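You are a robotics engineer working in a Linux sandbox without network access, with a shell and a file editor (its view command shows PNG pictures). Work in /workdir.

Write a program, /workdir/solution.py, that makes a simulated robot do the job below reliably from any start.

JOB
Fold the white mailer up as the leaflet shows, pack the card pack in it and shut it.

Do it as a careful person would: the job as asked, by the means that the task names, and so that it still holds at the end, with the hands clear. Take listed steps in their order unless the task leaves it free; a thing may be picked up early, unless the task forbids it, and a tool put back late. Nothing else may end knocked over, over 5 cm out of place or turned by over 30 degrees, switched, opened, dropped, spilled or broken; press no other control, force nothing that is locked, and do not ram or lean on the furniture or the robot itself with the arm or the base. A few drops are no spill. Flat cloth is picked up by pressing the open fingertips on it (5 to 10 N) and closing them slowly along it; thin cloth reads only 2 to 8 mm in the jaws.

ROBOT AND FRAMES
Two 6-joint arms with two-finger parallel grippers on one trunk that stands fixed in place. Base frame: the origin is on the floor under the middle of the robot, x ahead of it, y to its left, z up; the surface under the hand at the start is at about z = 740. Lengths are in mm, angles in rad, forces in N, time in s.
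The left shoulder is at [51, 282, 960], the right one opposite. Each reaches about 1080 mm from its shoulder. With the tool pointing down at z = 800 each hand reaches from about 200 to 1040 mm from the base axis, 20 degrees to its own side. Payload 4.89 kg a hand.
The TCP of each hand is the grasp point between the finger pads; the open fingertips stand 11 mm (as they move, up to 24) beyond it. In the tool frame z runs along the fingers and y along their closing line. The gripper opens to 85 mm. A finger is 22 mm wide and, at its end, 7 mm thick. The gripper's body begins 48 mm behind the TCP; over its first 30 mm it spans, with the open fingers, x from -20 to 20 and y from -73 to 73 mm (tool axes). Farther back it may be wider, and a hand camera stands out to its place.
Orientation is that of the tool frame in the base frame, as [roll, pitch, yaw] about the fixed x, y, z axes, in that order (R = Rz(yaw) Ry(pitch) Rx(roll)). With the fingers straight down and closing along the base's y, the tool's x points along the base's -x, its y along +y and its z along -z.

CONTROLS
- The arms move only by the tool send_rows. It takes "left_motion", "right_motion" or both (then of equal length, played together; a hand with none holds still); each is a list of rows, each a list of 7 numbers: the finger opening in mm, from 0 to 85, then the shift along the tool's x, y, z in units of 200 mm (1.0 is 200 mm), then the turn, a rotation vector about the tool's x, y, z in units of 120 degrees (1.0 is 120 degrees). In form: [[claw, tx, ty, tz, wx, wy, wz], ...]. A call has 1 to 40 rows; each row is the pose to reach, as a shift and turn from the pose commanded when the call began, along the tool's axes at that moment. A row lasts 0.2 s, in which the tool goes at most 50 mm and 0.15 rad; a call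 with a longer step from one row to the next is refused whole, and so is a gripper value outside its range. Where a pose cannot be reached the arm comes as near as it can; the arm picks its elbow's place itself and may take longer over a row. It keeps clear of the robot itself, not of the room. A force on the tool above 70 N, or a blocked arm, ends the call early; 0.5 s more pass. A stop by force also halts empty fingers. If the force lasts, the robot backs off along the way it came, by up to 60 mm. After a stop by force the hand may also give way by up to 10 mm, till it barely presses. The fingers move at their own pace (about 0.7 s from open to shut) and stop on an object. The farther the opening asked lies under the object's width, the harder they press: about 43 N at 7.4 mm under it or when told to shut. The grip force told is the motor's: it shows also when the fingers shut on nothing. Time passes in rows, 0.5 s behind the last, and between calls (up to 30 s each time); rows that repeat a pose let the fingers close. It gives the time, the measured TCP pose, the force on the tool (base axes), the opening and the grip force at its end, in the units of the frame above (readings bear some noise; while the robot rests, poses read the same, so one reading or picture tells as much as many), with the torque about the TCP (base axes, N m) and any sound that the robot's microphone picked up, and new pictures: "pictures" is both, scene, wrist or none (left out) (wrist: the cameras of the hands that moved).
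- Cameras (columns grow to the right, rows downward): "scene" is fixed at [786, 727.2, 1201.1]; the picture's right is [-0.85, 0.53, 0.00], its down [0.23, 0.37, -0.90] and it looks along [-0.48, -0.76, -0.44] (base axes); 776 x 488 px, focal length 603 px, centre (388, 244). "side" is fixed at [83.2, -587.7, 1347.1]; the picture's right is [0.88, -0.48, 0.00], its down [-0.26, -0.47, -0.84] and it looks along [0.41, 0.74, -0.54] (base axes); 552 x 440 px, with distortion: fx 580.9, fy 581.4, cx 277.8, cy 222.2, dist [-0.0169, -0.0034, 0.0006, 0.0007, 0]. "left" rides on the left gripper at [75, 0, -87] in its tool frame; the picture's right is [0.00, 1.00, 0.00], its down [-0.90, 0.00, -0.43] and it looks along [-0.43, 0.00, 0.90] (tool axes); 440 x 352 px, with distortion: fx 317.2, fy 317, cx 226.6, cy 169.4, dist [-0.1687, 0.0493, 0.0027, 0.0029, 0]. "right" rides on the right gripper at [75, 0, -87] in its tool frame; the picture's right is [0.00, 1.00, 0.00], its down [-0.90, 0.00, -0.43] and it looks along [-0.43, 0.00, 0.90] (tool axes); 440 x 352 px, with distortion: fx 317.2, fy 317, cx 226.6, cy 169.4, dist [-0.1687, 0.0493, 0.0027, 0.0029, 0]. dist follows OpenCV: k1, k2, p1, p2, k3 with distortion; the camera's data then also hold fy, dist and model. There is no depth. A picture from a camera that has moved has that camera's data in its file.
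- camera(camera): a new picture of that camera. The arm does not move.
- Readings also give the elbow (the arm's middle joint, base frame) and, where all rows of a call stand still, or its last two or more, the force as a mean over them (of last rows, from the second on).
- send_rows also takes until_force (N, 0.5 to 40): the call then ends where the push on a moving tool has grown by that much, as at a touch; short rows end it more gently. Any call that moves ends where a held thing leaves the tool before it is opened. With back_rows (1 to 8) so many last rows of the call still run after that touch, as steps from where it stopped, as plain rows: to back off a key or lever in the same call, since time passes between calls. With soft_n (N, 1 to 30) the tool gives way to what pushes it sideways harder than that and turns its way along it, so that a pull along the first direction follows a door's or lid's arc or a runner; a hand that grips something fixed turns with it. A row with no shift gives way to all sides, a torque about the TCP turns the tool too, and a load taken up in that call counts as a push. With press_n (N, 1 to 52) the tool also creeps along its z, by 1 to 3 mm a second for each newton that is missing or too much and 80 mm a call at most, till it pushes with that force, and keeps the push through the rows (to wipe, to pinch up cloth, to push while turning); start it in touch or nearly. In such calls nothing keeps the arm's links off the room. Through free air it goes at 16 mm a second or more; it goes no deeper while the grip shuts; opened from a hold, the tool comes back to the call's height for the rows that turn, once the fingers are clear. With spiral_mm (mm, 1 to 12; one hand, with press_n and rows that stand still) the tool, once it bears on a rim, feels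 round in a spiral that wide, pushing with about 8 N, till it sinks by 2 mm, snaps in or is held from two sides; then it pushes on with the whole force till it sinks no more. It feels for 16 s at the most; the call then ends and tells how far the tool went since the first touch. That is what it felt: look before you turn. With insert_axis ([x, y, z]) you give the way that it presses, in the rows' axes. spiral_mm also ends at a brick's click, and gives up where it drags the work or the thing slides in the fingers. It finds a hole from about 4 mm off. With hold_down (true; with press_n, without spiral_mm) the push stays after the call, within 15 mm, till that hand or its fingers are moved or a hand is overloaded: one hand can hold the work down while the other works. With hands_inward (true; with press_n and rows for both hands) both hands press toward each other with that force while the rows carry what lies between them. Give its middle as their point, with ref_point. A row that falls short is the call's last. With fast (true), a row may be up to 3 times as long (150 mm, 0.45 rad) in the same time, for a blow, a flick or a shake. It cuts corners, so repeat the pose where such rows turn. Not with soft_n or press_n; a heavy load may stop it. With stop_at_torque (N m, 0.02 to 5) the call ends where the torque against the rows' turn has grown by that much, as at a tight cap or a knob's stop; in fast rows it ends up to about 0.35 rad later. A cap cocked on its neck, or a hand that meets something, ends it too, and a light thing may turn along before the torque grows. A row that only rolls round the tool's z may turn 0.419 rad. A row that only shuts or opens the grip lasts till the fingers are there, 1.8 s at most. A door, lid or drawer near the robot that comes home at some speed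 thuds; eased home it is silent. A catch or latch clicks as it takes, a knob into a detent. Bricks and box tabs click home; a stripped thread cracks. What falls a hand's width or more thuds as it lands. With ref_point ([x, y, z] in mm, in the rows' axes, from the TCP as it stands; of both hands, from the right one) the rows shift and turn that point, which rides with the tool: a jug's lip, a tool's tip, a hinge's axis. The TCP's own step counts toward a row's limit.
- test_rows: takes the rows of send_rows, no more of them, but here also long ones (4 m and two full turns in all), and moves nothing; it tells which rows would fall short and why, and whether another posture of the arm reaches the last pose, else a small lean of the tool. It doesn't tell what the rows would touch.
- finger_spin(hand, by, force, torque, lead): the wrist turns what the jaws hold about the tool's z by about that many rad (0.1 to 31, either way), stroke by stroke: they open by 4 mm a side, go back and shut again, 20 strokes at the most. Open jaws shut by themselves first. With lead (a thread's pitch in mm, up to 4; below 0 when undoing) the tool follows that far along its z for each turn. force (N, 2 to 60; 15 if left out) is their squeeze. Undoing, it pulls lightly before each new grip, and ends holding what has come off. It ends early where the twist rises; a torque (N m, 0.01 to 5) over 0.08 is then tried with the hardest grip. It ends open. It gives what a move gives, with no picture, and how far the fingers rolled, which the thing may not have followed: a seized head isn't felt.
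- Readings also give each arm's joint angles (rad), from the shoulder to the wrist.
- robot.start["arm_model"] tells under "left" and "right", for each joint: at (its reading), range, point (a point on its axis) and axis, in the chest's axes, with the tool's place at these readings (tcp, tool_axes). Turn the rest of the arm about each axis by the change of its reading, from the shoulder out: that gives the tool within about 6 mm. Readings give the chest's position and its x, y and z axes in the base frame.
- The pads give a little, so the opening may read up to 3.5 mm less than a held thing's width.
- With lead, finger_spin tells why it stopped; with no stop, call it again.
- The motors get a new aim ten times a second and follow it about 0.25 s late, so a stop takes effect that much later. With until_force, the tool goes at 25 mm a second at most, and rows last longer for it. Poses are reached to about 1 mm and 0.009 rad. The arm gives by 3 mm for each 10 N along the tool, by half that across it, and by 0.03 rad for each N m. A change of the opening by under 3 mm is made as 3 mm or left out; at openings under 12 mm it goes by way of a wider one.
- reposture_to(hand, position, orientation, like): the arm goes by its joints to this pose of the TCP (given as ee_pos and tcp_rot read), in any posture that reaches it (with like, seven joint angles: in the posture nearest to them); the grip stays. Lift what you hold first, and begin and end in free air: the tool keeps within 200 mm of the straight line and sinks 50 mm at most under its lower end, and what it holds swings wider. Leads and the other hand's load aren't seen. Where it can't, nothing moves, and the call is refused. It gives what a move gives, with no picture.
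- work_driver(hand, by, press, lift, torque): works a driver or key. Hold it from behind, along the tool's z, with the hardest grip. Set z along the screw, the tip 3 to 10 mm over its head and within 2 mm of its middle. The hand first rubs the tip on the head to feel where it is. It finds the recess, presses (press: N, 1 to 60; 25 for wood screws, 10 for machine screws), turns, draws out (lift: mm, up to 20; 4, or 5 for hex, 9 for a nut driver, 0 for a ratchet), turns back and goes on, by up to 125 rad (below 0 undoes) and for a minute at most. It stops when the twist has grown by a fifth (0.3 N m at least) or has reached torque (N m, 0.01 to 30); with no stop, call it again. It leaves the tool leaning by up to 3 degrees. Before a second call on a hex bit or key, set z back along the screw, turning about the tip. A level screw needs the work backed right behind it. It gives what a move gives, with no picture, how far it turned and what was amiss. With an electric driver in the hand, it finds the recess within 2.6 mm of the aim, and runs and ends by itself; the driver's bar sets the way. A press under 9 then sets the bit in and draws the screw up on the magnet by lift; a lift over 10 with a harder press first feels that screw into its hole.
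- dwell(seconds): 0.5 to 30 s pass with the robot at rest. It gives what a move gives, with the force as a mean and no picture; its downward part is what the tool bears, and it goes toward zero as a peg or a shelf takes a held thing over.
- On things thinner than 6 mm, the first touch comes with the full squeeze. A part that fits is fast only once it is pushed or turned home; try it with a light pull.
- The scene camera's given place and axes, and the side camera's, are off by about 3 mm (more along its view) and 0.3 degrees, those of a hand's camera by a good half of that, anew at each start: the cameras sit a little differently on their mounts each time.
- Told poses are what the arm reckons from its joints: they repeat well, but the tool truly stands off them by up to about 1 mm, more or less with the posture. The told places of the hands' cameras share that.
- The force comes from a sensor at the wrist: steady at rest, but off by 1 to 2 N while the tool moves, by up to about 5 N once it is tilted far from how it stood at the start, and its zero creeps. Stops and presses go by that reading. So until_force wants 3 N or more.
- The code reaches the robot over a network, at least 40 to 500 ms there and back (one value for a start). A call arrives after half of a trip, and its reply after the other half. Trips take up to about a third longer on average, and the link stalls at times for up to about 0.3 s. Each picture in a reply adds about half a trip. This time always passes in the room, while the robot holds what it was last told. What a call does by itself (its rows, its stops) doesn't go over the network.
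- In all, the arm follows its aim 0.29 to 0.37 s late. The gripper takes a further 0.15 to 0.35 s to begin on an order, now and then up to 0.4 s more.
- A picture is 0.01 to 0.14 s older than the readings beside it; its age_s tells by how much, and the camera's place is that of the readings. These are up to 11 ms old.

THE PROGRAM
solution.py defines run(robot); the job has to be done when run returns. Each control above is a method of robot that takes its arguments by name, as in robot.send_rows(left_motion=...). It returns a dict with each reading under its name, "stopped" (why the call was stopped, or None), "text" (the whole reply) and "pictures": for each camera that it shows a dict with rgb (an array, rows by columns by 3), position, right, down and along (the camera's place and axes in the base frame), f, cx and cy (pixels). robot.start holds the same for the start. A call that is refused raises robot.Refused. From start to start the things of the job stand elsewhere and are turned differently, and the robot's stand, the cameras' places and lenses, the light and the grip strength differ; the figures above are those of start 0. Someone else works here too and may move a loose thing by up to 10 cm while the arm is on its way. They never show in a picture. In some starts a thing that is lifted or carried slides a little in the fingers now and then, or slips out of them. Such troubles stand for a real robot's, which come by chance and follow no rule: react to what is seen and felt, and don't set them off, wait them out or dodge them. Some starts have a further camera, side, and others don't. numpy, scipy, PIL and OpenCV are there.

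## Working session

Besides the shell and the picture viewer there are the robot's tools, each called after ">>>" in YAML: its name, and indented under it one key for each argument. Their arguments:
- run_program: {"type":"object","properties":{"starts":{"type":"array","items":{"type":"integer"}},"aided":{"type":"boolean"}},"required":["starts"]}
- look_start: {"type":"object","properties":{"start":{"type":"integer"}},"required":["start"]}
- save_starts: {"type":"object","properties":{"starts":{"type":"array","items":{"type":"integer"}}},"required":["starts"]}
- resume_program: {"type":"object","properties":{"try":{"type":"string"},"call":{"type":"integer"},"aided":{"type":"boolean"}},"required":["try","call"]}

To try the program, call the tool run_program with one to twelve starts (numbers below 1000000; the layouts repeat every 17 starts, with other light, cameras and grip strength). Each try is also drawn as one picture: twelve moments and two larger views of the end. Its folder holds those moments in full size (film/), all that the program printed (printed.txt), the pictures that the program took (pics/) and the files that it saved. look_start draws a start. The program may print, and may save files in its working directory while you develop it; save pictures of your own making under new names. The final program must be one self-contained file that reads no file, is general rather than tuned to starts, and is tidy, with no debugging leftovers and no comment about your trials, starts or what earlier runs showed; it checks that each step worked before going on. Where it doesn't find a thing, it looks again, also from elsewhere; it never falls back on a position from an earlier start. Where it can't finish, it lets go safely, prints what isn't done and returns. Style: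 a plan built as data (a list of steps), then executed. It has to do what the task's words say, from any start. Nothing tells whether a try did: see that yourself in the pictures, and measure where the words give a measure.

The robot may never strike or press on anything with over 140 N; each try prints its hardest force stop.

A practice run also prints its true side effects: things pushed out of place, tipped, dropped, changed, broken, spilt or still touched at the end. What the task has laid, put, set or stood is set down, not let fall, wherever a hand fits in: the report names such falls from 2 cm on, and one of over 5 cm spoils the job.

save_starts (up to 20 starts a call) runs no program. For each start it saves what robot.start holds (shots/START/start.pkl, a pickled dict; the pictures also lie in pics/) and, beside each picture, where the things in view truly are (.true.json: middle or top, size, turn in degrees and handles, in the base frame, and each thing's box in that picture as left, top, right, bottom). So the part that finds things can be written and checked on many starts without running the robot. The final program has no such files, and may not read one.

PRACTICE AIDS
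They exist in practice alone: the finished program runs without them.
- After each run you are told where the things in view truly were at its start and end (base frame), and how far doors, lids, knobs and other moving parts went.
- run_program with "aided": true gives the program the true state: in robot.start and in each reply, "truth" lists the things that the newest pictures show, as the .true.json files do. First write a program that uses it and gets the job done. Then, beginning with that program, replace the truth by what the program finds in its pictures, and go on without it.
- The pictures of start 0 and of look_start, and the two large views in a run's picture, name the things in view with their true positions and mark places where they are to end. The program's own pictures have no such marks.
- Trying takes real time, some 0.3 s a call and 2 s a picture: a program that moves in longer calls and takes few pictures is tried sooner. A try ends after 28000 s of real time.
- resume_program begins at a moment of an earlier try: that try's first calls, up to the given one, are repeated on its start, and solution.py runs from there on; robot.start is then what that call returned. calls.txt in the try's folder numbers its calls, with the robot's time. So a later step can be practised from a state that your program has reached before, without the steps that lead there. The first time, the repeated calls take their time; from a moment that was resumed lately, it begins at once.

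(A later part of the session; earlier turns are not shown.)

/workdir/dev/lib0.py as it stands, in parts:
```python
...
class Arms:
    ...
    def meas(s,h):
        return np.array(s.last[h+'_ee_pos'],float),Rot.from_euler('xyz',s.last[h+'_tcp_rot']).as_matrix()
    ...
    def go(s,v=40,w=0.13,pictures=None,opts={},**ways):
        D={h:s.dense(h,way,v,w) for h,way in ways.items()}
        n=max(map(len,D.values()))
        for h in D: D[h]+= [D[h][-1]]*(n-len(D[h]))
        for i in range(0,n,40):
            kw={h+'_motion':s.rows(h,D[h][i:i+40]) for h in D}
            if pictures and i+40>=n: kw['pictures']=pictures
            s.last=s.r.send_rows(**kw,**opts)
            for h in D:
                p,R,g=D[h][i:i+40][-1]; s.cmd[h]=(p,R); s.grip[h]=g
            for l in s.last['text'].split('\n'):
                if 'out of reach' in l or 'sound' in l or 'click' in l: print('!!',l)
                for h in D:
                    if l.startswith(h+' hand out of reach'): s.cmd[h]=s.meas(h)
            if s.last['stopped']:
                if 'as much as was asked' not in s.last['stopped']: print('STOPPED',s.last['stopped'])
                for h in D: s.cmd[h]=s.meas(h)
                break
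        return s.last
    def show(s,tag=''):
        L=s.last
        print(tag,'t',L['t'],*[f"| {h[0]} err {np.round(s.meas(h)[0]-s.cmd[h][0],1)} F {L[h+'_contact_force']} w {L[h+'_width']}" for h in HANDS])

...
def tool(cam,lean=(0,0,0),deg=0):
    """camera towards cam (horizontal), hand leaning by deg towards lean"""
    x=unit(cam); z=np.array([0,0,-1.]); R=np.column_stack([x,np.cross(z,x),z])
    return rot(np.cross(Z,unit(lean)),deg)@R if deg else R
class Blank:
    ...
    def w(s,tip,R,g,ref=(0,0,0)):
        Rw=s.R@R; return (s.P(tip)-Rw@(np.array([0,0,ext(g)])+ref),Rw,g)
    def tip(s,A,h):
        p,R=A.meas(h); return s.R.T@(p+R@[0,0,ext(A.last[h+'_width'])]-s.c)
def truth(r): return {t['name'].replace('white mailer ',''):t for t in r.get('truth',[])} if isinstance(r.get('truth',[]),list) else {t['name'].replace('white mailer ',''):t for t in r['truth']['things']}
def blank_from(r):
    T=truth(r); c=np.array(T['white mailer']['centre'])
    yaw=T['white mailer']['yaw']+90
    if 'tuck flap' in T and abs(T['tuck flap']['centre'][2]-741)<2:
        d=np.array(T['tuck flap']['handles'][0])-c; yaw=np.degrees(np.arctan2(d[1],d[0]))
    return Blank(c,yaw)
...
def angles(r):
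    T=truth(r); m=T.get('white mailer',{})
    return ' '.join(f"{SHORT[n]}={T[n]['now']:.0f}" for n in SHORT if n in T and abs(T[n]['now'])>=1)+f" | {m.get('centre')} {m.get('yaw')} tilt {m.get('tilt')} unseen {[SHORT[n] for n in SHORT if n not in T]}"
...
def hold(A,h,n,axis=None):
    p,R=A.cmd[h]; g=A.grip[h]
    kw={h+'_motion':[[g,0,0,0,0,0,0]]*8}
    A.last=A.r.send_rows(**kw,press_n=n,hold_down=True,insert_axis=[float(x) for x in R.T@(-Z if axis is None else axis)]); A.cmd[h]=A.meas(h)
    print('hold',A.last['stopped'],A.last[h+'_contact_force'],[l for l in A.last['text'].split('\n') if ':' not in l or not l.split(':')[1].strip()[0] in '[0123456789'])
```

>>> run_program:
  starts: [13]
  aided: true

```text
start 13: the program ran to its end; ended at 117 s after 53 calls; force stops 0; side effects: card mailer is still touched; card mailer front is still touched; picture: runs/011_start13/film.png
truly, at the start (base frame, mm): white mailer middle [439.0, 173.0, 741.0], turned -93.0 degrees; card pack middle [502.0, -143.0, 752.0], turned -71.0 degrees; white mailer inside top [443.0, 173.0, 742.0], turned -93.0 degrees; white mailer right lid wing middle [584.0, 71.0, 741.0], turned to 0.0 degrees (shut 90.0, open 0.0); white mailer right back ear middle [506.0, 64.0, 741.0], turned to 0.0 degrees (shut 90.0, open 0.0); white mailer right inner wall middle [431.0, 13.0, 741.0], turned to 0.0 degrees (shut 90.0, open 0.0); white mailer left inner wall middle [447.0, 333.0, 741.0], turned to 0.0 degrees (shut 90.0, open 0.0); white mailer right wall top middle [432.0, 38.0, 741.0], turned to -0.0 degrees (shut 90.0, open 0.0); white mailer left wall top middle [446.0, 308.0, 741.0], turned to -0.0 degrees (shut 90.0, open 0.0); white mailer left back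 ear middle [517.0, 274.0, 741.0], turned to 0.0 degrees (shut 90.0, open 0.0); white mailer right outer wall middle [433.0, 64.0, 741.0], turned to -0.0 degrees (shut 90.0, open 0.0); mailer leaflet middle [818.0, 147.0, 873.0], turned -109.0 degrees; white mailer tuck flap middle [657.0, 162.0, 741.0], turned to -0.0 degrees (shut 90.0, open 0.0); white mailer left outer wall middle [444.0, 282.0, 741.0], turned to -0.0 degrees (shut 90.0, open 0.0); white mailer lid middle [586.0, 166.0, 741.0], turned to -0.0 degrees (shut 90.0, open 0.0); white mailer left lid wing middle [593.0, 260.0, 741.0], turned to 0.0 degrees (shut 90.0, open 0.0)
truly, at the end (base frame, mm): white mailer middle [442.0, 174.0, 741.0], turned -92.0 degrees; card pack middle [502.0, -143.0, 752.0], turned -71.0 degrees; white mailer inside top [446.0, 173.0, 742.0], turned -92.0 degrees; white mailer left outer wall middle [446.0, 283.0, 741.0], turned to 0.1 degrees (shut 90.0, open 0.0); white mailer left back ear middle [518.0, 276.0, 741.0], turned to 0.1 degrees (shut 90.0, open 0.0); white mailer back wall middle [516.0, 171.0, 741.0], turned to 0.1 degrees (shut 90.0, open 0.0); white mailer front wall middle [406.0, 175.0, 758.0], turned to 132.0 degrees (shut 90.0, open 0.0); white mailer left front ear middle [403.0, 279.0, 763.0], turned to -22.7 degrees (shut 90.0, open 0.0); white mailer left wall top middle [447.0, 309.0, 741.0], turned to -0.0 degrees (shut 90.0, open 0.0); white mailer right front ear middle [395.0, 72.0, 763.0], turned to -22.7 degrees (shut 90.0, open 0.0); white mailer left inner wall middle [448.0, 334.0, 741.0], turned to -0.0 degrees (shut 90.0, open 0.0); white mailer left lid wing middle [595.0, 262.0, 741.0], turned to 0.0 degrees (shut 90.0, open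 0.0); white mailer lid middle [589.0, 168.0, 741.0], turned to -0.1 degrees (shut 90.0, open 0.0); white mailer right outer wall middle [438.0, 64.0, 741.0], turned to 0.0 degrees (shut 90.0, open 0.0); white mailer right wall top middle [437.0, 38.0, 741.0], turned to -0.0 degrees (shut 90.0, open 0.0); white mailer right inner wall middle [436.0, 13.0, 741.0], turned to -0.0 degrees (shut 90.0, open 0.0)
truly, parts that move: white mailer right lid wing turns from 90 (shut) to 0 (open) degrees: 0 at the start, 0 to 0 on the way, 0 at the end; white mailer right back ear turns from 90 (shut) to 0 (open) degrees: 0 at the start, 0 to 0 on the way, 0 at the end; white mailer right inner wall turns from 90 (shut) to 0 (open) degrees: 0 at the start, 0 to 0 on the way, -0 at the end; white mailer left inner wall turns from 90 (shut) to 0 (open) degrees: 0 at the start, 0 to 0 on the way, -0 at the end; white mailer right wall top turns from 90 (shut) to 0 (open) degrees: -0 at the start, -0 to -0 on the way, -0 at the end; white mailer left wall top turns from 90 (shut) to 0 (open) degrees: -0 at the start, -0 to -0 on the way, -0 at the end; white mailer left back ear turns from 90 (shut) to 0 (open) degrees: 0 at the start, 0 to 0.1 on the way, 0.1 at the end; white mailer right outer wall turns from 90 (shut) to 0 (open) degrees: -0 at the start, -0 to -0 on the way, 0 at the end
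 t 4.8 | l err [-0.4 -0.1 -0.2] F [0.3, 0.2, 1.4] w 35.9 | r err [-0.1  0.2  0.1] F [-0.4, -1.1, -0.3] w 0.0
hold None [-5.8, 0.1, 43.2] []
[-112.49521188  -34.95906459   -0.39992091]
zero 11.0  | [439.0, 173.0, 741.0] -93.0 tilt 0 unseen ['T', 'rW', 'rI [-0.3, -0.7, 0.6] [0.1, -0.04, -0.01]
0 15.1  | [439.0, 173.0, 741.0] -93.0 tilt 0 unseen ['T', 'rW', 'rb [-6.1, -1.5, 0.0] [-0.01, 0.17, 0.0]
20 18.9 F=17 | [440.0, 173.0, 741.0] -93.0 tilt 0 unseen ['T', 'rW', [-6.5, -1.6, -0.3] [0.09, 0.08, 0.0]
40 22.7 F=33 | [440.0, 173.0, 741.0] -92.0 tilt 0 unseen ['T', 'rW', [-6.7, -1.2, 1.7] [0.04, 0.06, 0.01]
60 26.6 F=54 | [440.0, 173.0, 741.0] -92.0 tilt 0 unseen ['T', 'rW', [-6.3, -1.1, 5.7] [0.01, 0.1, 0.01]
90 30.0 F=84 | [441.0, 173.0, 741.0] -92.0 tilt 0 unseen ['T', 'rW', [-4.2, -5.1, 17.9] [0.04, -0.11, 0.03]
free 33.6 F=42 | [441.0, 173.0, 741.0] -92.0 tilt 0 unseen ['T', 'rW', [0.6, -0.4, -0.1] [0.07, 0.1, 0.0]
110 37.8 F=106 | [441.0, 173.0, 741.0] -93.0 tilt 0 unseen ['T', 'rW' [0.4, -0.8, 10.3] [0.06, -0.12, 0.03]
free 41.9 F=48 | [441.0, 173.0, 741.0] -93.0 tilt 0 unseen ['T', 'rW', [0.5, -0.4, 0.6] [0.07, 0.06, 0.01]
130 46.5 F=120 | [441.0, 173.0, 741.0] -93.0 tilt 0 unseen ['T', 'rW' [-5.6, -2.2, 15.7] [-0.01, 0.11, 0.02]
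free 50.9 F=52 | [441.0, 173.0, 741.0] -92.0 tilt 0 unseen ['T', 'rW', [0.1, -0.8, 0.2] [0.11, 0.01, 0.01]
150 56.0 F=144 lfe=-11 rfe=-11 | [442.0, 173.0, 741.0] -92.0 tilt 0 u [-2.3, -1.5, 5.9] [0.04, -0.07, 0.03]
free 60.9 F=132 lfe=-2 rfe=-2 | [442.0, 173.0, 741.0] -92.0 tilt 0 uns [0.4, -1.0, 0.5] [0.16, 0.05, 0.0]
170 66.3 F=154 lfe=-38 rfe=-38 | [442.0, 173.0, 741.0] -92.0 tilt 0 u [-6.5, -5.0, 18.8] [0.0, 0.05, 0.02]
free 71.5 F=132 lfe=-23 rfe=-23 | [442.0, 173.0, 741.0] -92.0 tilt 0 u [0.0, -0.6, 0.3] [0.09, -0.01, 0.0]
10s 84.0 F=132 lfe=-23 rfe=-23 | [442.0, 173.0, 741.0] -92.0 tilt 0 u [-0.5, -0.8, 0.1] [0.12, -0.09, 0.01]
40s 116.5 F=132 lfe=-23 rfe=-23 | [442.0, 174.0, 741.0] -92.0 tilt 0 u [-0.4, -0.8, 0.2] [0.12, -0.07, -0.01]
```

```bash
cd /workdir; cat dev/lib0.py > solution.py; cat >> solution.py <<'E'
def run(robot):
    A=Arms(robot); B=blank_from(robot.start)
    RL=tool(-V,V,35); RR=tool(-V); v=-35
    A.go(left=[B.w([22,40,150],RL,36),B.w([22,40,12],RL,36)],right=[B.w([-110,-200,200],RR,0),B.w([-112,v,100],RR,0),B.w([-112,v,6],RR,0)]); A.show()
    hold(A,'left',35)
    A.go(right=[B.w([-112,v,-3],RR,0)],v=2,opts=dict(until_force=4)); t=B.tip(A,'right'); print(t)
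    z0=t[2]+0.2
    def P(a,r,dz=0,du=0): return B.w([du-51-6.5-r*np.cos(np.radians(a)),v,dz+z0+r*np.sin(np.radians(a))],RR,0)
    def look(tag):
        r=robot.camera(camera='side'); f=robot.dwell(seconds=0.6); print(tag,f['t'],angles(r)[:50],B.tip(A,'right').round(1),f['right_contact_force'])
    look('zero')
    A.go(right=[P(0,42)],v=2)
    A.go(right=[P(a,42) for a in range(0,41,4)],v=4); look(40)
    A.go(right=[P(40,65)],v=8); look('free')
    A.go(right=[P(30,65,-15)]+[P(a,46,-12,-5) for a in range(20,61,10)],v=8); look(60)
    A.go(right=[P(60,46,-12,-30)],v=8); look('free')
    A.go(right=[P(a,46,-12,-5) for a in range(50,91,10)],v=8); look(90)
    A.go(right=[P(90,46,-12,-30)],v=8); look('free')
    for a in (100,110,120,130):
        A.go(right=[P(b,32,1) for b in range(90,a+1,10)],v=10); look(a)
        A.go(right=[P(b,32,1) for b in range(a,89,-10)]+[P(90,32,1,-25)],v=10); look('free')
    robot.dwell(seconds=10); look('10s'); robot.dwell(seconds=30); look('40s')
    A.go(right=[P(b,32,1) for b in range(90,131,10)],v=10);  robot.dwell(seconds=20); look('held 20')
    A.go(right=[P(b,32,1) for b in range(130,89,-10)]+[P(90,32,1,-25)],v=10); look('free')
E
```

```text
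(no output)
```

>>> run_program:
  starts: [13]
  aided: true

```text
start 13: the program ran to its end; ended at 144 s after 61 calls; force stops 0; side effects: card mailer is still touched; picture: runs/012_start13/film.png
truly, at the start (base frame, mm): white mailer middle [439.0, 173.0, 741.0], turned -93.0 degrees; card pack middle [502.0, -143.0, 752.0], turned -71.0 degrees; white mailer inside top [443.0, 173.0, 742.0], turned -93.0 degrees; white mailer right lid wing middle [584.0, 71.0, 741.0], turned to 0.0 degrees (shut 90.0, open 0.0); white mailer right back ear middle [506.0, 64.0, 741.0], turned to 0.0 degrees (shut 90.0, open 0.0); white mailer right inner wall middle [431.0, 13.0, 741.0], turned to 0.0 degrees (shut 90.0, open 0.0); white mailer left inner wall middle [447.0, 333.0, 741.0], turned to 0.0 degrees (shut 90.0, open 0.0); white mailer right wall top middle [432.0, 38.0, 741.0], turned to -0.0 degrees (shut 90.0, open 0.0); white mailer left wall top middle [446.0, 308.0, 741.0], turned to -0.0 degrees (shut 90.0, open 0.0); white mailer left back ear middle [517.0, 274.0, 741.0], turned to 0.0 degrees (shut 90.0, open 0.0); white mailer right outer wall middle [433.0, 64.0, 741.0], turned to -0.0 degrees (shut 90.0, open 0.0); mailer leaflet middle [818.0, 147.0, 873.0], turned -109.0 degrees; white mailer tuck flap middle [657.0, 162.0, 741.0], turned to -0.0 degrees (shut 90.0, open 0.0); white mailer left outer wall middle [444.0, 282.0, 741.0], turned to -0.0 degrees (shut 90.0, open 0.0); white mailer lid middle [586.0, 166.0, 741.0], turned to -0.0 degrees (shut 90.0, open 0.0); white mailer left lid wing middle [593.0, 260.0, 741.0], turned to 0.0 degrees (shut 90.0, open 0.0)
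truly, at the end (base frame, mm): white mailer middle [441.0, 173.0, 741.0], turned -93.0 degrees; card pack middle [502.0, -143.0, 752.0], turned -71.0 degrees; white mailer inside top [445.0, 173.0, 742.0], turned -93.0 degrees; white mailer front wall middle [369.0, 177.0, 751.0], turned to 25.3 degrees (shut 90.0, open 0.0); white mailer left outer wall middle [446.0, 283.0, 741.0], turned to 0.1 degrees (shut 90.0, open 0.0); white mailer left back ear middle [519.0, 275.0, 741.0], turned to 0.1 degrees (shut 90.0, open 0.0); white mailer back wall middle [516.0, 170.0, 741.0], turned to 0.1 degrees (shut 90.0, open 0.0); white mailer right front ear middle [366.0, 71.0, 750.0], turned to -0.0 degrees (shut 90.0, open 0.0); white mailer left wall top middle [447.0, 309.0, 741.0], turned to -0.0 degrees (shut 90.0, open 0.0); white mailer left front ear middle [375.0, 282.0, 750.0], turned to 0.0 degrees (shut 90.0, open 0.0); white mailer left inner wall middle [448.0, 334.0, 741.0], turned to -0.0 degrees (shut 90.0, open 0.0); white mailer right outer wall middle [436.0, 64.0, 741.0], turned to 0.0 degrees (shut 90.0, open 0.0); white mailer left lid wing middle [595.0, 261.0, 741.0], turned to 0.0 degrees (shut 90.0, open 0.0); white mailer lid middle [589.0, 167.0, 741.0], turned to -0.1 degrees (shut 90.0, open 0.0); white mailer right wall top middle [435.0, 38.0, 741.0], turned to -0.0 degrees (shut 90.0, open 0.0); white mailer right inner wall middle [434.0, 13.0, 741.0], turned to -0.0 degrees (shut 90.0, open 0.0)
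truly, parts that move: white mailer right lid wing turns from 90 (shut) to 0 (open) degrees: 0 at the start, 0 to 0 on the way, 0 at the end; white mailer right back ear turns from 90 (shut) to 0 (open) degrees: 0 at the start, 0 to 0 on the way, 0 at the end; white mailer right inner wall turns from 90 (shut) to 0 (open) degrees: 0 at the start, 0 to 0 on the way, -0 at the end; white mailer left inner wall turns from 90 (shut) to 0 (open) degrees: 0 at the start, 0 to 0 on the way, -0 at the end; white mailer right wall top turns from 90 (shut) to 0 (open) degrees: -0 at the start, -0 to -0 on the way, -0 at the end; white mailer left wall top turns from 90 (shut) to 0 (open) degrees: -0 at the start, -0 to -0 on the way, -0 at the end; white mailer left back ear turns from 90 (shut) to 0 (open) degrees: 0 at the start, 0 to 0.1 on the way, 0.1 at the end; white mailer right outer wall turns from 90 (shut) to 0 (open) degrees: -0 at the start, -0 to -0 on the way, 0 at the end
 t 4.8 | l err [-0.4 -0.1 -0.2] F [0.3, 0.2, 1.4] w 35.9 | r err [-0.1  0.2  0.1] F [-0.4, -1.1, -0.3] w 0.0
hold None [-3.9, -0.1, 33.3] []
[-112.87382735  -35.37936249   -0.39992091]
zero 11.0  | [439.0, 173.0, 741.0] -93.0 tilt 0 unseen ['T', [-112.9  -35.4   -0.4] [-0.4, -0.5, 0.6]
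40 18.1 F=35 | [440.0, 173.0, 741.0] -92.0 tilt 0 unseen [ [-92.4 -35.1  26.2] [-6.9, -2.1, 1.4]
free 21.4 F=14 | [440.0, 173.0, 741.0] -92.0 tilt 0 unseen [ [-106.9  -34.4   41.8] [0.8, -0.7, -0.9]
60 26.8 F=53 | [441.0, 173.0, 741.0] -92.0 tilt 0 unseen [ [-88.8 -34.8  30.8] [-11.0, -3.4, 10.0]
free 30.3 F=25 | [441.0, 173.0, 741.0] -92.0 tilt 0 unseen [ [-110.6  -34.8   27.9] [-0.3, -1.1, 0.3]
90 35.1 F=25 | [441.0, 173.0, 741.0] -92.0 tilt 0 unseen [ [-61.8 -34.7  33.4] [0.0, -0.9, 0.6]
free 38.5 F=25 | [441.0, 173.0, 741.0] -92.0 tilt 0 unseen [ [-87.3 -34.6  34.2] [0.4, -0.3, 0.4]
100 42.2 F=25 | [441.0, 173.0, 741.0] -92.0 tilt 0 unseen [ [-51.8 -35.3  32.1] [-0.5, -0.5, 0.2]
free 45.8 F=25 | [441.0, 173.0, 741.0] -92.0 tilt 0 unseen [ [-82.1 -34.3  33.3] [0.5, -0.1, 0.2]
110 49.5 F=25 | [441.0, 173.0, 741.0] -92.0 tilt 0 unseen [ [-46.3 -34.9  30.1] [-0.7, -1.2, 0.1]
free 53.3 F=25 | [441.0, 173.0, 741.0] -92.0 tilt 0 unseen [ [-82.2 -35.6  32.5] [-0.2, -0.5, 0.6]
120 57.2 F=25 | [441.0, 173.0, 741.0] -92.0 tilt 0 unseen [ [-41.1 -35.2  28.4] [-0.3, -1.5, -0.1]
free 61.1 F=25 | [441.0, 173.0, 741.0] -92.0 tilt 0 unseen [ [-82.5 -34.9  32.9] [0.4, -0.1, -0.6]
130 65.4 F=25 | [441.0, 173.0, 741.0] -92.0 tilt 0 unseen [ [-36.5 -35.1  25.4] [-0.6, -0.8, 0.2]
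free 69.7 F=25 | [441.0, 173.0, 741.0] -92.0 tilt 0 unseen [ [-82.3 -35.3  32.3] [0.5, -1.2, -0.4]
10s 82.2 F=25 | [441.0, 173.0, 741.0] -92.0 tilt 0 unseen [ [-82.3 -35.3  32.3] [0.7, -1.3, -0.2]
40s 114.7 F=25 | [441.0, 173.0, 741.0] -93.0 tilt 0 unseen [ [-82.3 -35.3  32.3] [0.2, -0.9, -0.2]
held 20 139.5 F=25 | [441.0, 173.0, 741.0] -93.0 tilt 0 unseen [ [-36.7 -34.5  25.4] [-0.4, -0.1, 0.0]
free 143.7 F=25 | [441.0, 173.0, 741.0] -93.0 tilt 0 unseen [ [-81.9 -35.2  32.2] [0.1, -0.2, -0.3]
```

```bash
cd /workdir; cat dev/lib0.py > solution.py; cat >> solution.py <<'E'
def run(robot):
    A=Arms(robot); B=blank_from(robot.start)
    RL=tool(-V,V,35); RR=tool(-U); v=-50
    A.go(left=[B.w([22,45,150],RL,36),B.w([22,45,12],RL,36)],right=[B.w([-110,-200,200],RR,0),B.w([-117,v,100],RR,0),B.w([-117,v,6],RR,0)]); A.show()
    hold(A,'left',45)
    A.go(right=[B.w([-117,v,-3],RR,0)],v=2,opts=dict(until_force=4)); t=B.tip(A,'right'); print(t)
    z0=t[2]+0.2
    def P(a,r,dz=0,du=0): return B.w([du-51-11-r*np.cos(np.radians(a)),v,max(z0,dz+z0+r*np.sin(np.radians(a)))],RR,0)
    def look(tag):
        r=robot.camera(camera='side'); f=robot.dwell(seconds=0.6); print(tag,f['t'],angles(r)[:50],B.tip(A,'right').round(1),f['right_contact_force'])
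    look('zero')
    A.go(right=[P(0,42)],v=2)
    A.go(right=[P(a,42) for a in range(0,41,4)],v=4); look(40)
    A.go(right=[P(40,65)],v=8); look('free')
    A.go(right=[P(10,65,-15)],v=10)
    def up(a): return [P(b,47,-9,2.5) for b in range(10,min(a,80)+1,5)]+[P(b,36,0) for b in range(90,a+1,5)]
    for a in (70,90,110,125):
        A.go(right=up(a),v=8); look(a)
        A.go(right=[(p+B.R@[-4,0,0],R,g) for p,R,g in up(a)[::-1]]+[P(10,60,-15)],v=15); look('free')
    robot.dwell(seconds=30); look('30s')
    A.go(right=up(125),v=8);  robot.dwell(seconds=20); look('held 20')
    A.go(right=[(p+B.R@[-4,0,0],R,g) for p,R,g in up(125)[::-1]]+[P(10,60,-15)],v=15); look('free')
    for a in (140,160):
        A.go(right=up(a),v=8); look(a)
        A.go(right=[(p+B.R@[-4,0,0],R,g) for p,R,g in up(a)[::-1]]+[P(10,60,-15)],v=15); look('free')
E
```

```text
(no output)
```

>>> run_program:
  starts: [13]
  aided: true

```text
start 13: the program ran to its end; ended at 178 s after 59 calls; force stops 0; side effects: card mailer is still touched; card mailer front is still touched; picture: runs/013_start13/film.png
truly, at the start (base frame, mm): white mailer middle [439.0, 173.0, 741.0], turned -93.0 degrees; card pack middle [502.0, -143.0, 752.0], turned -71.0 degrees; white mailer inside top [443.0, 173.0, 742.0], turned -93.0 degrees; white mailer right lid wing middle [584.0, 71.0, 741.0], turned to 0.0 degrees (shut 90.0, open 0.0); white mailer right back ear middle [506.0, 64.0, 741.0], turned to 0.0 degrees (shut 90.0, open 0.0); white mailer right inner wall middle [431.0, 13.0, 741.0], turned to 0.0 degrees (shut 90.0, open 0.0); white mailer left inner wall middle [447.0, 333.0, 741.0], turned to 0.0 degrees (shut 90.0, open 0.0); white mailer right wall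 top middle [432.0, 38.0, 741.0], turned to -0.0 degrees (shut 90.0, open 0.0); white mailer left wall top middle [446.0, 308.0, 741.0], turned to -0.0 degrees (shut 90.0, open 0.0); white mailer left back ear middle [517.0, 274.0, 741.0], turned to 0.0 degrees (shut 90.0, open 0.0); white mailer right outer wall middle [433.0, 64.0, 741.0], turned to -0.0 degrees (shut 90.0, open 0.0); mailer leaflet middle [818.0, 147.0, 873.0], turned -109.0 degrees; white mailer tuck flap middle [657.0, 162.0, 741.0], turned to -0.0 degrees (shut 90.0, open 0.0); white mailer left outer wall middle [444.0, 282.0, 741.0], turned to -0.0 degrees (shut 90.0, open 0.0); white mailer lid middle [586.0, 166.0, 741.0], turned to -0.0 degrees (shut 90.0, open 0.0); white mailer left lid wing middle [593.0, 260.0, 741.0], turned to 0.0 degrees (shut 90.0, open 0.0)
truly, at the end (base frame, mm): white mailer middle [445.0, 174.0, 741.0], turned -90.0 degrees; card pack middle [502.0, -143.0, 752.0], turned -71.0 degrees; white mailer inside top [449.0, 174.0, 742.0], turned -90.0 degrees; white mailer left outer wall middle [446.0, 283.0, 741.0], turned to 0.1 degrees (shut 90.0, open 0.0); white mailer left back ear middle [519.0, 278.0, 741.0], turned to 0.1 degrees (shut 90.0, open 0.0); white mailer left front ear middle [406.0, 279.0, 760.0], turned to -11.3 degrees (shut 90.0, open 0.0); white mailer front wall middle [410.0, 174.0, 758.0], turned to 132.5 degrees (shut 90.0, open 0.0); white mailer back wall middle [520.0, 173.0, 741.0], turned to 0.1 degrees (shut 90.0, open 0.0); white mailer left wall top middle [446.0, 309.0, 741.0], turned to -0.0 degrees (shut 90.0, open 0.0); white mailer right front ear middle [405.0, 69.0, 760.0], turned to -11.3 degrees (shut 90.0, open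 0.0); white mailer left inner wall middle [446.0, 334.0, 741.0], turned to -0.0 degrees (shut 90.0, open 0.0); white mailer left lid wing middle [596.0, 267.0, 741.0], turned to 0.0 degrees (shut 90.0, open 0.0); white mailer lid middle [593.0, 173.0, 741.0], turned to -0.1 degrees (shut 90.0, open 0.0); white mailer right outer wall middle [445.0, 64.0, 741.0], turned to 0.0 degrees (shut 90.0, open 0.0); white mailer right wall top middle [445.0, 38.0, 741.0], turned to -0.0 degrees (shut 90.0, open 0.0); white mailer right back ear middle [518.0, 68.0, 741.0], turned to 0.0 degrees (shut 90.0, open 0.0)
truly, parts that move: white mailer right lid wing turns from 90 (shut) to 0 (open) degrees: 0 at the start, 0 to 0 on the way, 0 at the end; white mailer right back ear turns from 90 (shut) to 0 (open) degrees: 0 at the start, 0 to 0 on the way, 0 at the end; white mailer right inner wall turns from 90 (shut) to 0 (open) degrees: 0 at the start, 0 to 0 on the way, -0 at the end; white mailer left inner wall turns from 90 (shut) to 0 (open) degrees: 0 at the start, 0 to 0 on the way, -0 at the end; white mailer right wall top turns from 90 (shut) to 0 (open) degrees: -0 at the start, -0 to -0 on the way, -0 at the end; white mailer left wall top turns from 90 (shut) to 0 (open) degrees: -0 at the start, -0 to -0 on the way, -0 at the end; white mailer left back ear turns from 90 (shut) to 0 (open) degrees: 0 at the start, 0 to 0.1 on the way, 0.1 at the end; white mailer right outer wall turns from 90 (shut) to 0 (open) degrees: -0 at the start, -0 to 0.1 on the way, 0 at the end
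 t 4.2 | l err [-0.2 -0.5  0.1] F [0.3, 0.4, 1.3] w 35.9 | r err [-0.7 -0.2  0. ] F [0.2, -1.1, 0.6] w 0.0
hold None [-4.7, -2.4, 45.7] []
[-117.67573101  -49.51168427   -0.49984382]
zero 10.5  | [439.0, 173.0, 741.0] -93.0 tilt 0 unseen ['T', [-117.7  -49.5   -0.5] [-0.2, -0.6, 0.9]
40 17.5  | [440.0, 173.0, 741.0] -92.0 tilt 0 unseen ['T', [-93.8 -50.4  26.5] [-0.3, -0.6, -0.4]
free 20.7  | [440.0, 173.0, 741.0] -92.0 tilt 0 unseen ['T', [-111.8  -51.    41.9] [0.1, -0.6, -0.4]
70 28.2  | [440.0, 173.0, 741.0] -92.0 tilt 0 unseen ['T', [-75.4 -50.2  35.1] [-0.4, -0.8, 0.1]
free 33.8  | [440.0, 173.0, 741.0] -92.0 tilt 0 unseen ['T', [-120.4  -51.    -0.3] [0.7, -0.2, 0.0]
90 40.0  | [441.0, 173.0, 741.0] -92.0 tilt 0 unseen ['T', [-61.9 -50.9  35.6] [-0.1, -0.8, -0.4]
free 47.0  | [441.0, 173.0, 741.0] -92.0 tilt 0 unseen ['T', [-120.9  -50.3   -0.6] [-0.2, -0.4, 1.0]
110 53.8 F=2 | [441.0, 173.0, 741.0] -92.0 tilt 0 unseen [' [-48.7 -49.9  33. ] [-0.1, -1.1, 1.0]
free 60.7 F=2 | [441.0, 173.0, 741.0] -92.0 tilt 0 unseen [' [-120.2  -50.5   -0.3] [-0.6, -0.8, 0.9]
125 68.1 F=118 | [442.0, 173.0, 741.0] -92.0 tilt 0 unseen  [-41.9 -50.2  30.4] [-5.5, -0.3, 3.9]
free 75.4 F=64 | [443.0, 173.0, 741.0] -92.0 tilt 0 unseen [ [-120.   -50.5   -0.5] [0.6, -0.6, 2.4]
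30s 108.1 F=64 | [443.0, 173.0, 741.0] -92.0 tilt 0 unseen [ [-120.   -50.5   -0.5] [0.6, -0.9, 2.4]
held 20 136.3 F=118 | [443.0, 173.0, 741.0] -92.0 tilt 0 unseen  [-42.3 -50.   30.4] [-5.0, -0.8, 4.8]
free 143.7 F=70 | [443.0, 173.0, 741.0] -92.0 tilt 0 unseen [ [-119.6  -50.4   -0.7] [-0.2, 0.0, 1.6]
140 151.8 F=122 | [444.0, 173.0, 741.0] -91.0 tilt 0 unseen  [-38.2 -49.9  29. ] [-15.4, -3.2, 17.2]
free 159.8 F=71 | [445.0, 173.0, 741.0] -91.0 tilt 0 unseen [ [-120.3  -50.7   -0.5] [-0.6, -1.3, 1.4]
160 168.7 F=149 lfe=-23 rfe=-23 | [445.0, 174.0, 741.0] -90. [-27.9 -49.9  16.9] [-3.9, -0.1, 11.3]
free 177.4 F=132 lfe=-11 rfe=-11 | [445.0, 174.0, 741.0] -90. [-119.9  -50.7   -0.6] [0.1, -0.7, 2.5]
```

```bash
cd /workdir; cat dev/lib0.py > solution.py; cat >> solution.py <<'E'
def run(robot):
    A=Arms(robot); B=blank_from(robot.start)
    RL=tool(-V,V,35); RR=tool(-V); v=-35
    A.go(left=[B.w([22,40,150],RL,36),B.w([22,40,12],RL,36)],right=[B.w([-110,-200,200],RR,0),B.w([-112,v,100],RR,0),B.w([-112,v,6],RR,0)]); A.show()
    hold(A,'left',35)
    A.go(right=[B.w([-112,v,-3],RR,0)],v=2,opts=dict(until_force=4)); t=B.tip(A,'right'); print(t)
    z0=t[2]+0.2
    def P(a,r,dz=0,du=0): return B.w([du-51-6.5-r*np.cos(np.radians(a)),v,dz+z0+r*np.sin(np.radians(a))],RR,0)
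    def look(tag):
        r=robot.camera(camera='side'); f=robot.dwell(seconds=0.6); print(tag,f['t'],angles(r)[:50],B.tip(A,'right').round(1),f['right_contact_force'])
    A.go(right=[P(0,42)],v=2)
    A.go(right=[P(a,42) for a in range(0,41,4)]+[P(a,44) for a in range(45,86,5)],v=4); look(85)
    A.go(right=[P(85,65)],v=8); look('free')
    A.go(left=[B.w([22,40,40],RL,36),B.w([72,45,40],RL,36),B.w([72,45,12],RL,36)]); hold(A,'left',35)
    RR=tool(-U)
    def Q(a,r,dz=0,du=0): return B.w([du-51-11-r*np.cos(np.radians(a)),v,dz+z0+r*np.sin(np.radians(a))],RR,0)
    A.go(right=[Q(40,80,0,-10),Q(30,65,-15)])
    def up(a,a0=35): return [Q(b,47,-12,1) for b in range(a0,min(a,80)+1,5)]+[Q(b,35,1) for b in range(90,a+1,5)]
    def down(a): return [(p+B.R@[-3,0,0],R,g) for p,R,g in up(a)[::-1]]+[Q(30,65,-15)]
    look('zero')
    A.go(right=up(90),v=8); look(90)
    A.go(right=down(90),v=20); look('free')
    for T in (0,1,2,4):
        A.go(right=up(120),v=12)
        for i in range(T): robot.dwell(seconds=30)
        look(f'120 for {30*T}')
        A.go(right=down(120),v=20); look('free')
    for a in (150,165,175):
        A.go(right=up(a),v=12); look(a)
        A.go(right=down(a),v=20); look('free')
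    robot.dwell(seconds=30); look('30s')
    A.go(right=[Q(30,65,40),B.w([-5,v,70],RR,0),B.w([-5,v,20],RR,0)])
    for u in (-50,-60,-70):
        A.go(right=[B.w([u,v,20],RR,0)],v=6); look(f'rev {u}')
        A.go(right=[B.w([-5,v,20],RR,0)],v=15); look('free')
E
```

```text
(no output)
```

>>> run_program:
  starts: [13]
  aided: true

```text
start 13: the program ran to its end; ended at 413 s after 92 calls; force stops 0; side effects: card mailer is still touched; card mailer back is still touched; picture: runs/014_start13/film.png
truly, at the start (base frame, mm): white mailer middle [439.0, 173.0, 741.0], turned -93.0 degrees; card pack middle [502.0, -143.0, 752.0], turned -71.0 degrees; white mailer inside top [443.0, 173.0, 742.0], turned -93.0 degrees; white mailer right lid wing middle [584.0, 71.0, 741.0], turned to 0.0 degrees (shut 90.0, open 0.0); white mailer right back ear middle [506.0, 64.0, 741.0], turned to 0.0 degrees (shut 90.0, open 0.0); white mailer right inner wall middle [431.0, 13.0, 741.0], turned to 0.0 degrees (shut 90.0, open 0.0); white mailer left inner wall middle [447.0, 333.0, 741.0], turned to 0.0 degrees (shut 90.0, open 0.0); white mailer right wall top middle [432.0, 38.0, 741.0], turned to -0.0 degrees (shut 90.0, open 0.0); white mailer left wall top middle [446.0, 308.0, 741.0], turned to -0.0 degrees (shut 90.0, open 0.0); white mailer left back ear middle [517.0, 274.0, 741.0], turned to 0.0 degrees (shut 90.0, open 0.0); white mailer right outer wall middle [433.0, 64.0, 741.0], turned to -0.0 degrees (shut 90.0, open 0.0); mailer leaflet middle [818.0, 147.0, 873.0], turned -109.0 degrees; white mailer tuck flap middle [657.0, 162.0, 741.0], turned to -0.0 degrees (shut 90.0, open 0.0); white mailer left outer wall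 middle [444.0, 282.0, 741.0], turned to -0.0 degrees (shut 90.0, open 0.0); white mailer lid middle [586.0, 166.0, 741.0], turned to -0.0 degrees (shut 90.0, open 0.0); white mailer left lid wing middle [593.0, 260.0, 741.0], turned to 0.0 degrees (shut 90.0, open 0.0)
truly, at the end (base frame, mm): white mailer middle [441.0, 174.0, 741.0], turned -93.0 degrees; card pack middle [502.0, -143.0, 752.0], turned -71.0 degrees; white mailer inside top [445.0, 174.0, 742.0], turned -93.0 degrees; white mailer left back ear middle [520.0, 276.0, 741.0], turned to 0.4 degrees (shut 90.0, open 0.0); white mailer back wall middle [516.0, 170.0, 741.0], turned to 0.0 degrees (shut 90.0, open 0.0); white mailer left outer wall middle [447.0, 283.0, 741.0], turned to 0.1 degrees (shut 90.0, open 0.0); white mailer front wall middle [368.0, 178.0, 746.0], turned to 13.5 degrees (shut 90.0, open 0.0); white mailer right outer wall middle [436.0, 65.0, 741.0], turned to -0.0 degrees (shut 90.0, open 0.0); white mailer left wall top middle [448.0, 309.0, 741.0], turned to -0.0 degrees (shut 90.0, open 0.0); white mailer right front ear middle [364.0, 73.0, 746.0], turned to -0.0 degrees (shut 90.0, open 0.0); white mailer left lid wing middle [596.0, 261.0, 741.0], turned to 0.4 degrees (shut 90.0, open 0.0); white mailer right wall top middle [435.0, 39.0, 741.0], turned to -0.0 degrees (shut 90.0, open 0.0); white mailer lid middle [589.0, 167.0, 741.0], turned to 0.1 degrees (shut 90.0, open 0.0); white mailer right back ear middle [509.0, 65.0, 741.0], turned to 0.1 degrees (shut 90.0, open 0.0); white mailer left inner wall middle [450.0, 334.0, 741.0], turned to -0.0 degrees (shut 90.0, open 0.0); white mailer right inner wall middle [433.0, 14.0, 741.0], turned to -0.0 degrees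 (shut 90.0, open 0.0)
truly, parts that move: white mailer right lid wing turns from 90 (shut) to 0 (open) degrees: 0 at the start, 0 to 0 on the way, 0 at the end; white mailer right back ear turns from 90 (shut) to 0 (open) degrees: 0 at the start, 0 to 0.1 on the way, 0.1 at the end; white mailer right inner wall turns from 90 (shut) to 0 (open) degrees: 0 at the start, 0 to 0 on the way, -0 at the end; white mailer left inner wall turns from 90 (shut) to 0 (open) degrees: 0 at the start, 0 to 0 on the way, -0 at the end; white mailer right wall top turns from 90 (shut) to 0 (open) degrees: -0 at the start, -0 to -0 on the way, -0 at the end; white mailer left wall top turns from 90 (shut) to 0 (open) degrees: -0 at the start, -0 to -0 on the way, -0 at the end; white mailer left back ear turns from 90 (shut) to 0 (open) degrees: 0 at the start, 0 to 0.4 on the way, 0.4 at the end; white mailer right outer wall turns from 90 (shut) to 0 (open) degrees: -0 at the start, -0 to -0 on the way, -0 at the end
 pose is now the measured one
hold None [-3.3, -0.3, 31.0] []
zero 30.9 F=14 | [440.0, 173.0, 741.0] -93.0 tilt 0 unseen [ [-118.2  -34.4   17.1] [-0.1, -0.8, 1.3]
90 36.1 F=14 | [440.0, 173.0, 741.0] -93.0 tilt 0 unseen [ [-62.2 -34.5  35.5] [-0.7, -1.0, 0.6]
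free 41.1 F=14 | [440.0, 173.0, 741.0] -93.0 tilt 0 unseen [ [-118.1  -34.7   17.3] [0.5, -1.1, 0.8]
120 for 0 47.3 F=14 | [440.0, 173.0, 741.0] -93.0 tilt 0 unseen [ [-44.2 -34.6  30.6] [-0.4, -0.7, 0.5]
free 53.6 F=14 | [440.0, 173.0, 741.0] -93.0 tilt 0 unseen [ [-117.8  -34.4   16.8] [0.7, -1.2, 0.9]
120 for 30 90.6 F=14 | [440.0, 173.0, 741.0] -93.0 tilt 0 unseen [ [-44.1 -34.6  30.9] [-0.7, -0.2, 0.0]
free 96.8 F=14 | [440.0, 173.0, 741.0] -93.0 tilt 0 unseen [ [-118.2  -34.8   16.8] [0.2, -1.2, -0.5]
120 for 60 164.5 F=14 | [441.0, 173.0, 741.0] -93.0 tilt 0 unseen [ [-44.2 -34.7  31.2] [-0.5, -1.1, 0.4]
free 170.7 F=14 | [441.0, 173.0, 741.0] -93.0 tilt 0 unseen [ [-118.   -34.2   17. ] [-0.1, -0.5, 0.2]
120 for 120 300.1 F=14 | [441.0, 174.0, 741.0] -93.0 tilt 0 unseen [ [-44.6 -34.8  30.4] [-0.5, -1.0, 0.4]
free 306.3 F=14 | [441.0, 174.0, 741.0] -93.0 tilt 0 unseen [ [-118.1  -34.5   17.2] [0.2, -0.7, 0.0]
150 313.7 F=14 | [441.0, 174.0, 741.0] -93.0 tilt 0 unseen [ [-31.6 -34.8  17.8] [0.1, -1.3, 0.6]
free 321.1 F=14 | [441.0, 174.0, 741.0] -93.0 tilt 0 unseen [ [-117.9  -34.3   16.6] [0.0, -0.3, 0.4]
165 329.2 F=14 | [441.0, 174.0, 741.0] -93.0 tilt 0 unseen [ [-27.7 -34.7   9.9] [0.4, -1.0, 0.9]
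free 337.2 F=14 | [441.0, 174.0, 741.0] -93.0 tilt 0 unseen [ [-118.   -34.2   16.4] [1.3, -1.0, 0.3]
175 345.6 F=14 | [441.0, 174.0, 741.0] -93.0 tilt 0 unseen [ [-27.3 -34.8   3.5] [0.5, -1.1, 0.7]
free 354.1 F=14 | [441.0, 174.0, 741.0] -93.0 tilt 0 unseen [ [-118.   -34.8   16.3] [0.5, -0.7, 0.4]
30s 386.6 F=14 | [441.0, 174.0, 741.0] -93.0 tilt 0 unseen [ [-118.   -34.8   16.3] [0.5, -0.7, 0.5]
rev -50 393.2 F=14 | [441.0, 174.0, 741.0] -93.0 tilt 0 unseen [ [-49.3 -34.6  19.6] [0.6, -0.4, 0.9]
free 396.6 F=14 | [441.0, 174.0, 741.0] -93.0 tilt 0 unseen [ [ -4.8 -35.2  19.4] [-0.3, -1.3, 1.3]
rev -60 401.3 F=14 | [441.0, 174.0, 741.0] -93.0 tilt 0 unseen [ [-59.8 -34.8  19.7] [0.1, -1.4, -0.2]
free 404.7 F=14 | [441.0, 174.0, 741.0] -93.0 tilt 0 unseen [ [ -4.7 -35.3  19.2] [-0.5, -0.5, 0.2]
rev -70 409.6 F=14 | [441.0, 174.0, 741.0] -93.0 tilt 0 unseen [ [-69.2 -34.6  19.6] [0.0, -0.9, 0.1]
free 413.2 F=14 | [441.0, 174.0, 741.0] -93.0 tilt 0 unseen [ [ -4.6 -35.5  19. ] [-0.7, -0.6, 0.3]
```

```bash
cd /workdir; head -12 runs/014_start13/printed.txt | cut -c1-400; head -20 runs/014_start13/calls.txt
```

```text
 t 4.8 | l err [-0.4 -0.1 -0.2] F [0.3, 0.2, 1.4] w 35.9 | r err [-0.1  0.2  0.1] F [-0.4, -1.1, -0.3] w 0.0
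hold None [-3.9, -0.1, 33.3] []
[-112.87382735  -35.37936249   -0.39992091]
85 18.3 F=14 | [440.0, 173.0, 741.0] -92.0 tilt 0 unseen [ [-61.1 -35.2  43.3] [-0.3, -0.7, -0.2]
free 21.7 F=14 | [440.0, 173.0, 741.0] -93.0 tilt 0 unseen [ [-62.8 -35.   64.1] [0.5, -1.3, -0.4]
STOPPED stopped in row 3 (left hand): the held thing left the tool; the commanded pose is now the measured one
hold None [-3.3, -0.3, 31.0] []
zero 30.9 F=14 | [440.0, 173.0, 741.0] -93.0 tilt 0 unseen [ [-118.2  -34.4   17.1] [-0.1, -0.8, 1.3]
90 36.1 F=14 | [440.0, 173.0, 741.0] -93.0 tilt 0 unseen [ [-62.2 -34.5  35.5] [-0.7, -1.0, 0.6]
free 41.1 F=14 | [440.0, 173.0, 741.0] -93.0 tilt 0 unseen [ [-118.1  -34.7   17.3] [0.5, -1.1, 0.8]
120 for 0 47.3 F=14 | [440.0, 173.0, 741.0] -93.0 tilt 0 unseen [ [-44.2 -34.6  30.6] [-0.4, -0.7, 0.5]
free 53.6 F=14 | [440.0, 173.0, 741.0] -93.0 tilt 0 unseen [ [-117.8  -34.4   16.8] [0.7, -1.2, 0.9]
1 4.8 s send_rows
2 7.3 s send_rows
3 9.2 s send_rows
4 11.5 s send_rows
5 16.6 s send_rows
6 16.9 s camera
7 18.3 s dwell
8 20.0 s send_rows
9 20.3 s camera
10 21.7 s dwell
11 23.0 s send_rows
12 25.5 s send_rows
13 29.1 s send_rows
14 29.4 s camera
15 30.9 s dwell
16 34.3 s send_rows
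17 34.6 s camera
18 36.1 s dwell
19 39.4 s send_rows
20 39.6 s camera
```

```bash
cd /workdir; python3 - <<'E'
s=open('dev/lib0.py').read()
s=s.replace("""            if s.last['stopped']:
                if 'as much""","""            if s.last['stopped'] and 'held thing left' in s.last['stopped']:
                import re
                k=int(re.search(r'row (\\d+)',s.last['stopped']).group(1))
                for h in D: s.cmd[h]=s.meas(h)
                return s.go(v=v,w=w,pictures=pictures,opts=opts,**{h:D[h][i+k-1:] for h in D})
            if s.last['stopped']:
                if 'as much""")
open('dev/lib0.py','w').write(s)
E
cat dev/lib0.py > solution.py; cat >> solution.py <<'E'
def run(robot):
    A=Arms(robot); B=blank_from(robot.start)
    RL=tool(-V,V,35); RR=tool(-V); v=-35
    A.go(left=[B.w([22,40,150],RL,36),B.w([22,40,12],RL,36)],right=[B.w([-110,-200,200],RR,0),B.w([-112,v,100],RR,0),B.w([-112,v,6],RR,0)]); A.show()
    hold(A,'left',35)
    A.go(right=[B.w([-112,v,-3],RR,0)],v=2,opts=dict(until_force=4)); t=B.tip(A,'right'); print(t)
    z0=t[2]+0.2
    def P(a,r,dz=0,du=0): return B.w([du-51-6.5-r*np.cos(np.radians(a)),v,dz+z0+r*np.sin(np.radians(a))],RR,0)
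    def look(tag):
        r=robot.camera(camera='side'); f=robot.dwell(seconds=0.6); print(tag,f['t'],angles(r)[:36],B.tip(A,'right').round(1),f['right_contact_force']); return truth(r)['front wall']['now']
    A.go(right=[P(0,42)],v=2)
    A.go(right=[P(a,42) for a in range(0,41,4)],v=4); look(40)
    A.go(right=[P(40,65)],v=8); assert look('free')>10
    RR=tool(-U)
    def Q(a,r,dz=0,du=0): return B.w([du-51-11-r*np.cos(np.radians(a)),v,max(0.5,dz+z0+r*np.sin(np.radians(a)))],RR,0)
    A.go(right=[Q(40,80,0,-10),Q(10,60,-15)])
    def up(a,a0=10): return [Q(b,47,-12,2.5 if b<50 else 1) for b in range(a0,min(a,80)+1,5)]+[Q(b,35,1) for b in range(90,a+1,5)]
    def down(a): return [(p+B.R@[-5,0,0],R,g) for p,R,g in up(a,35)[::-1]]+[Q(30,65,-15)]
    look('zero')
    A.go(right=up(60),v=8); assert look(60)>40
    A.go(right=up(90,60),v=8); look(90)
    A.go(right=down(90),v=20); look('free')
    A.go(left=[B.w([22,40,40],RL,36),B.w([72,45,40],RL,36),B.w([72,45,12],RL,36)]); hold(A,'left',35)
    for T in (0,1,2,4):
        A.go(right=up(120,35),v=12)
        for i in range(T): robot.dwell(seconds=30)
        look(f'120 for {30*T}')
        A.go(right=down(120),v=20); look('free')
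    for a in (150,165,175):
        A.go(right=up(a,35),v=12); look(a)
        A.go(right=down(a),v=20); look('free')
    robot.dwell(seconds=30); look('30s')
    A.go(right=[Q(30,65,40),B.w([-5,v,70],RR,0),B.w([-5,v,20],RR,0)])
    for u in (-50,-60,-70):
        A.go(right=[B.w([u,v,20],RR,0)],v=6); look(f'rev {u}')
        A.go(right=[B.w([-5,v,20],RR,0)],v=15); look('free')
E
```

```text
(no output)
```

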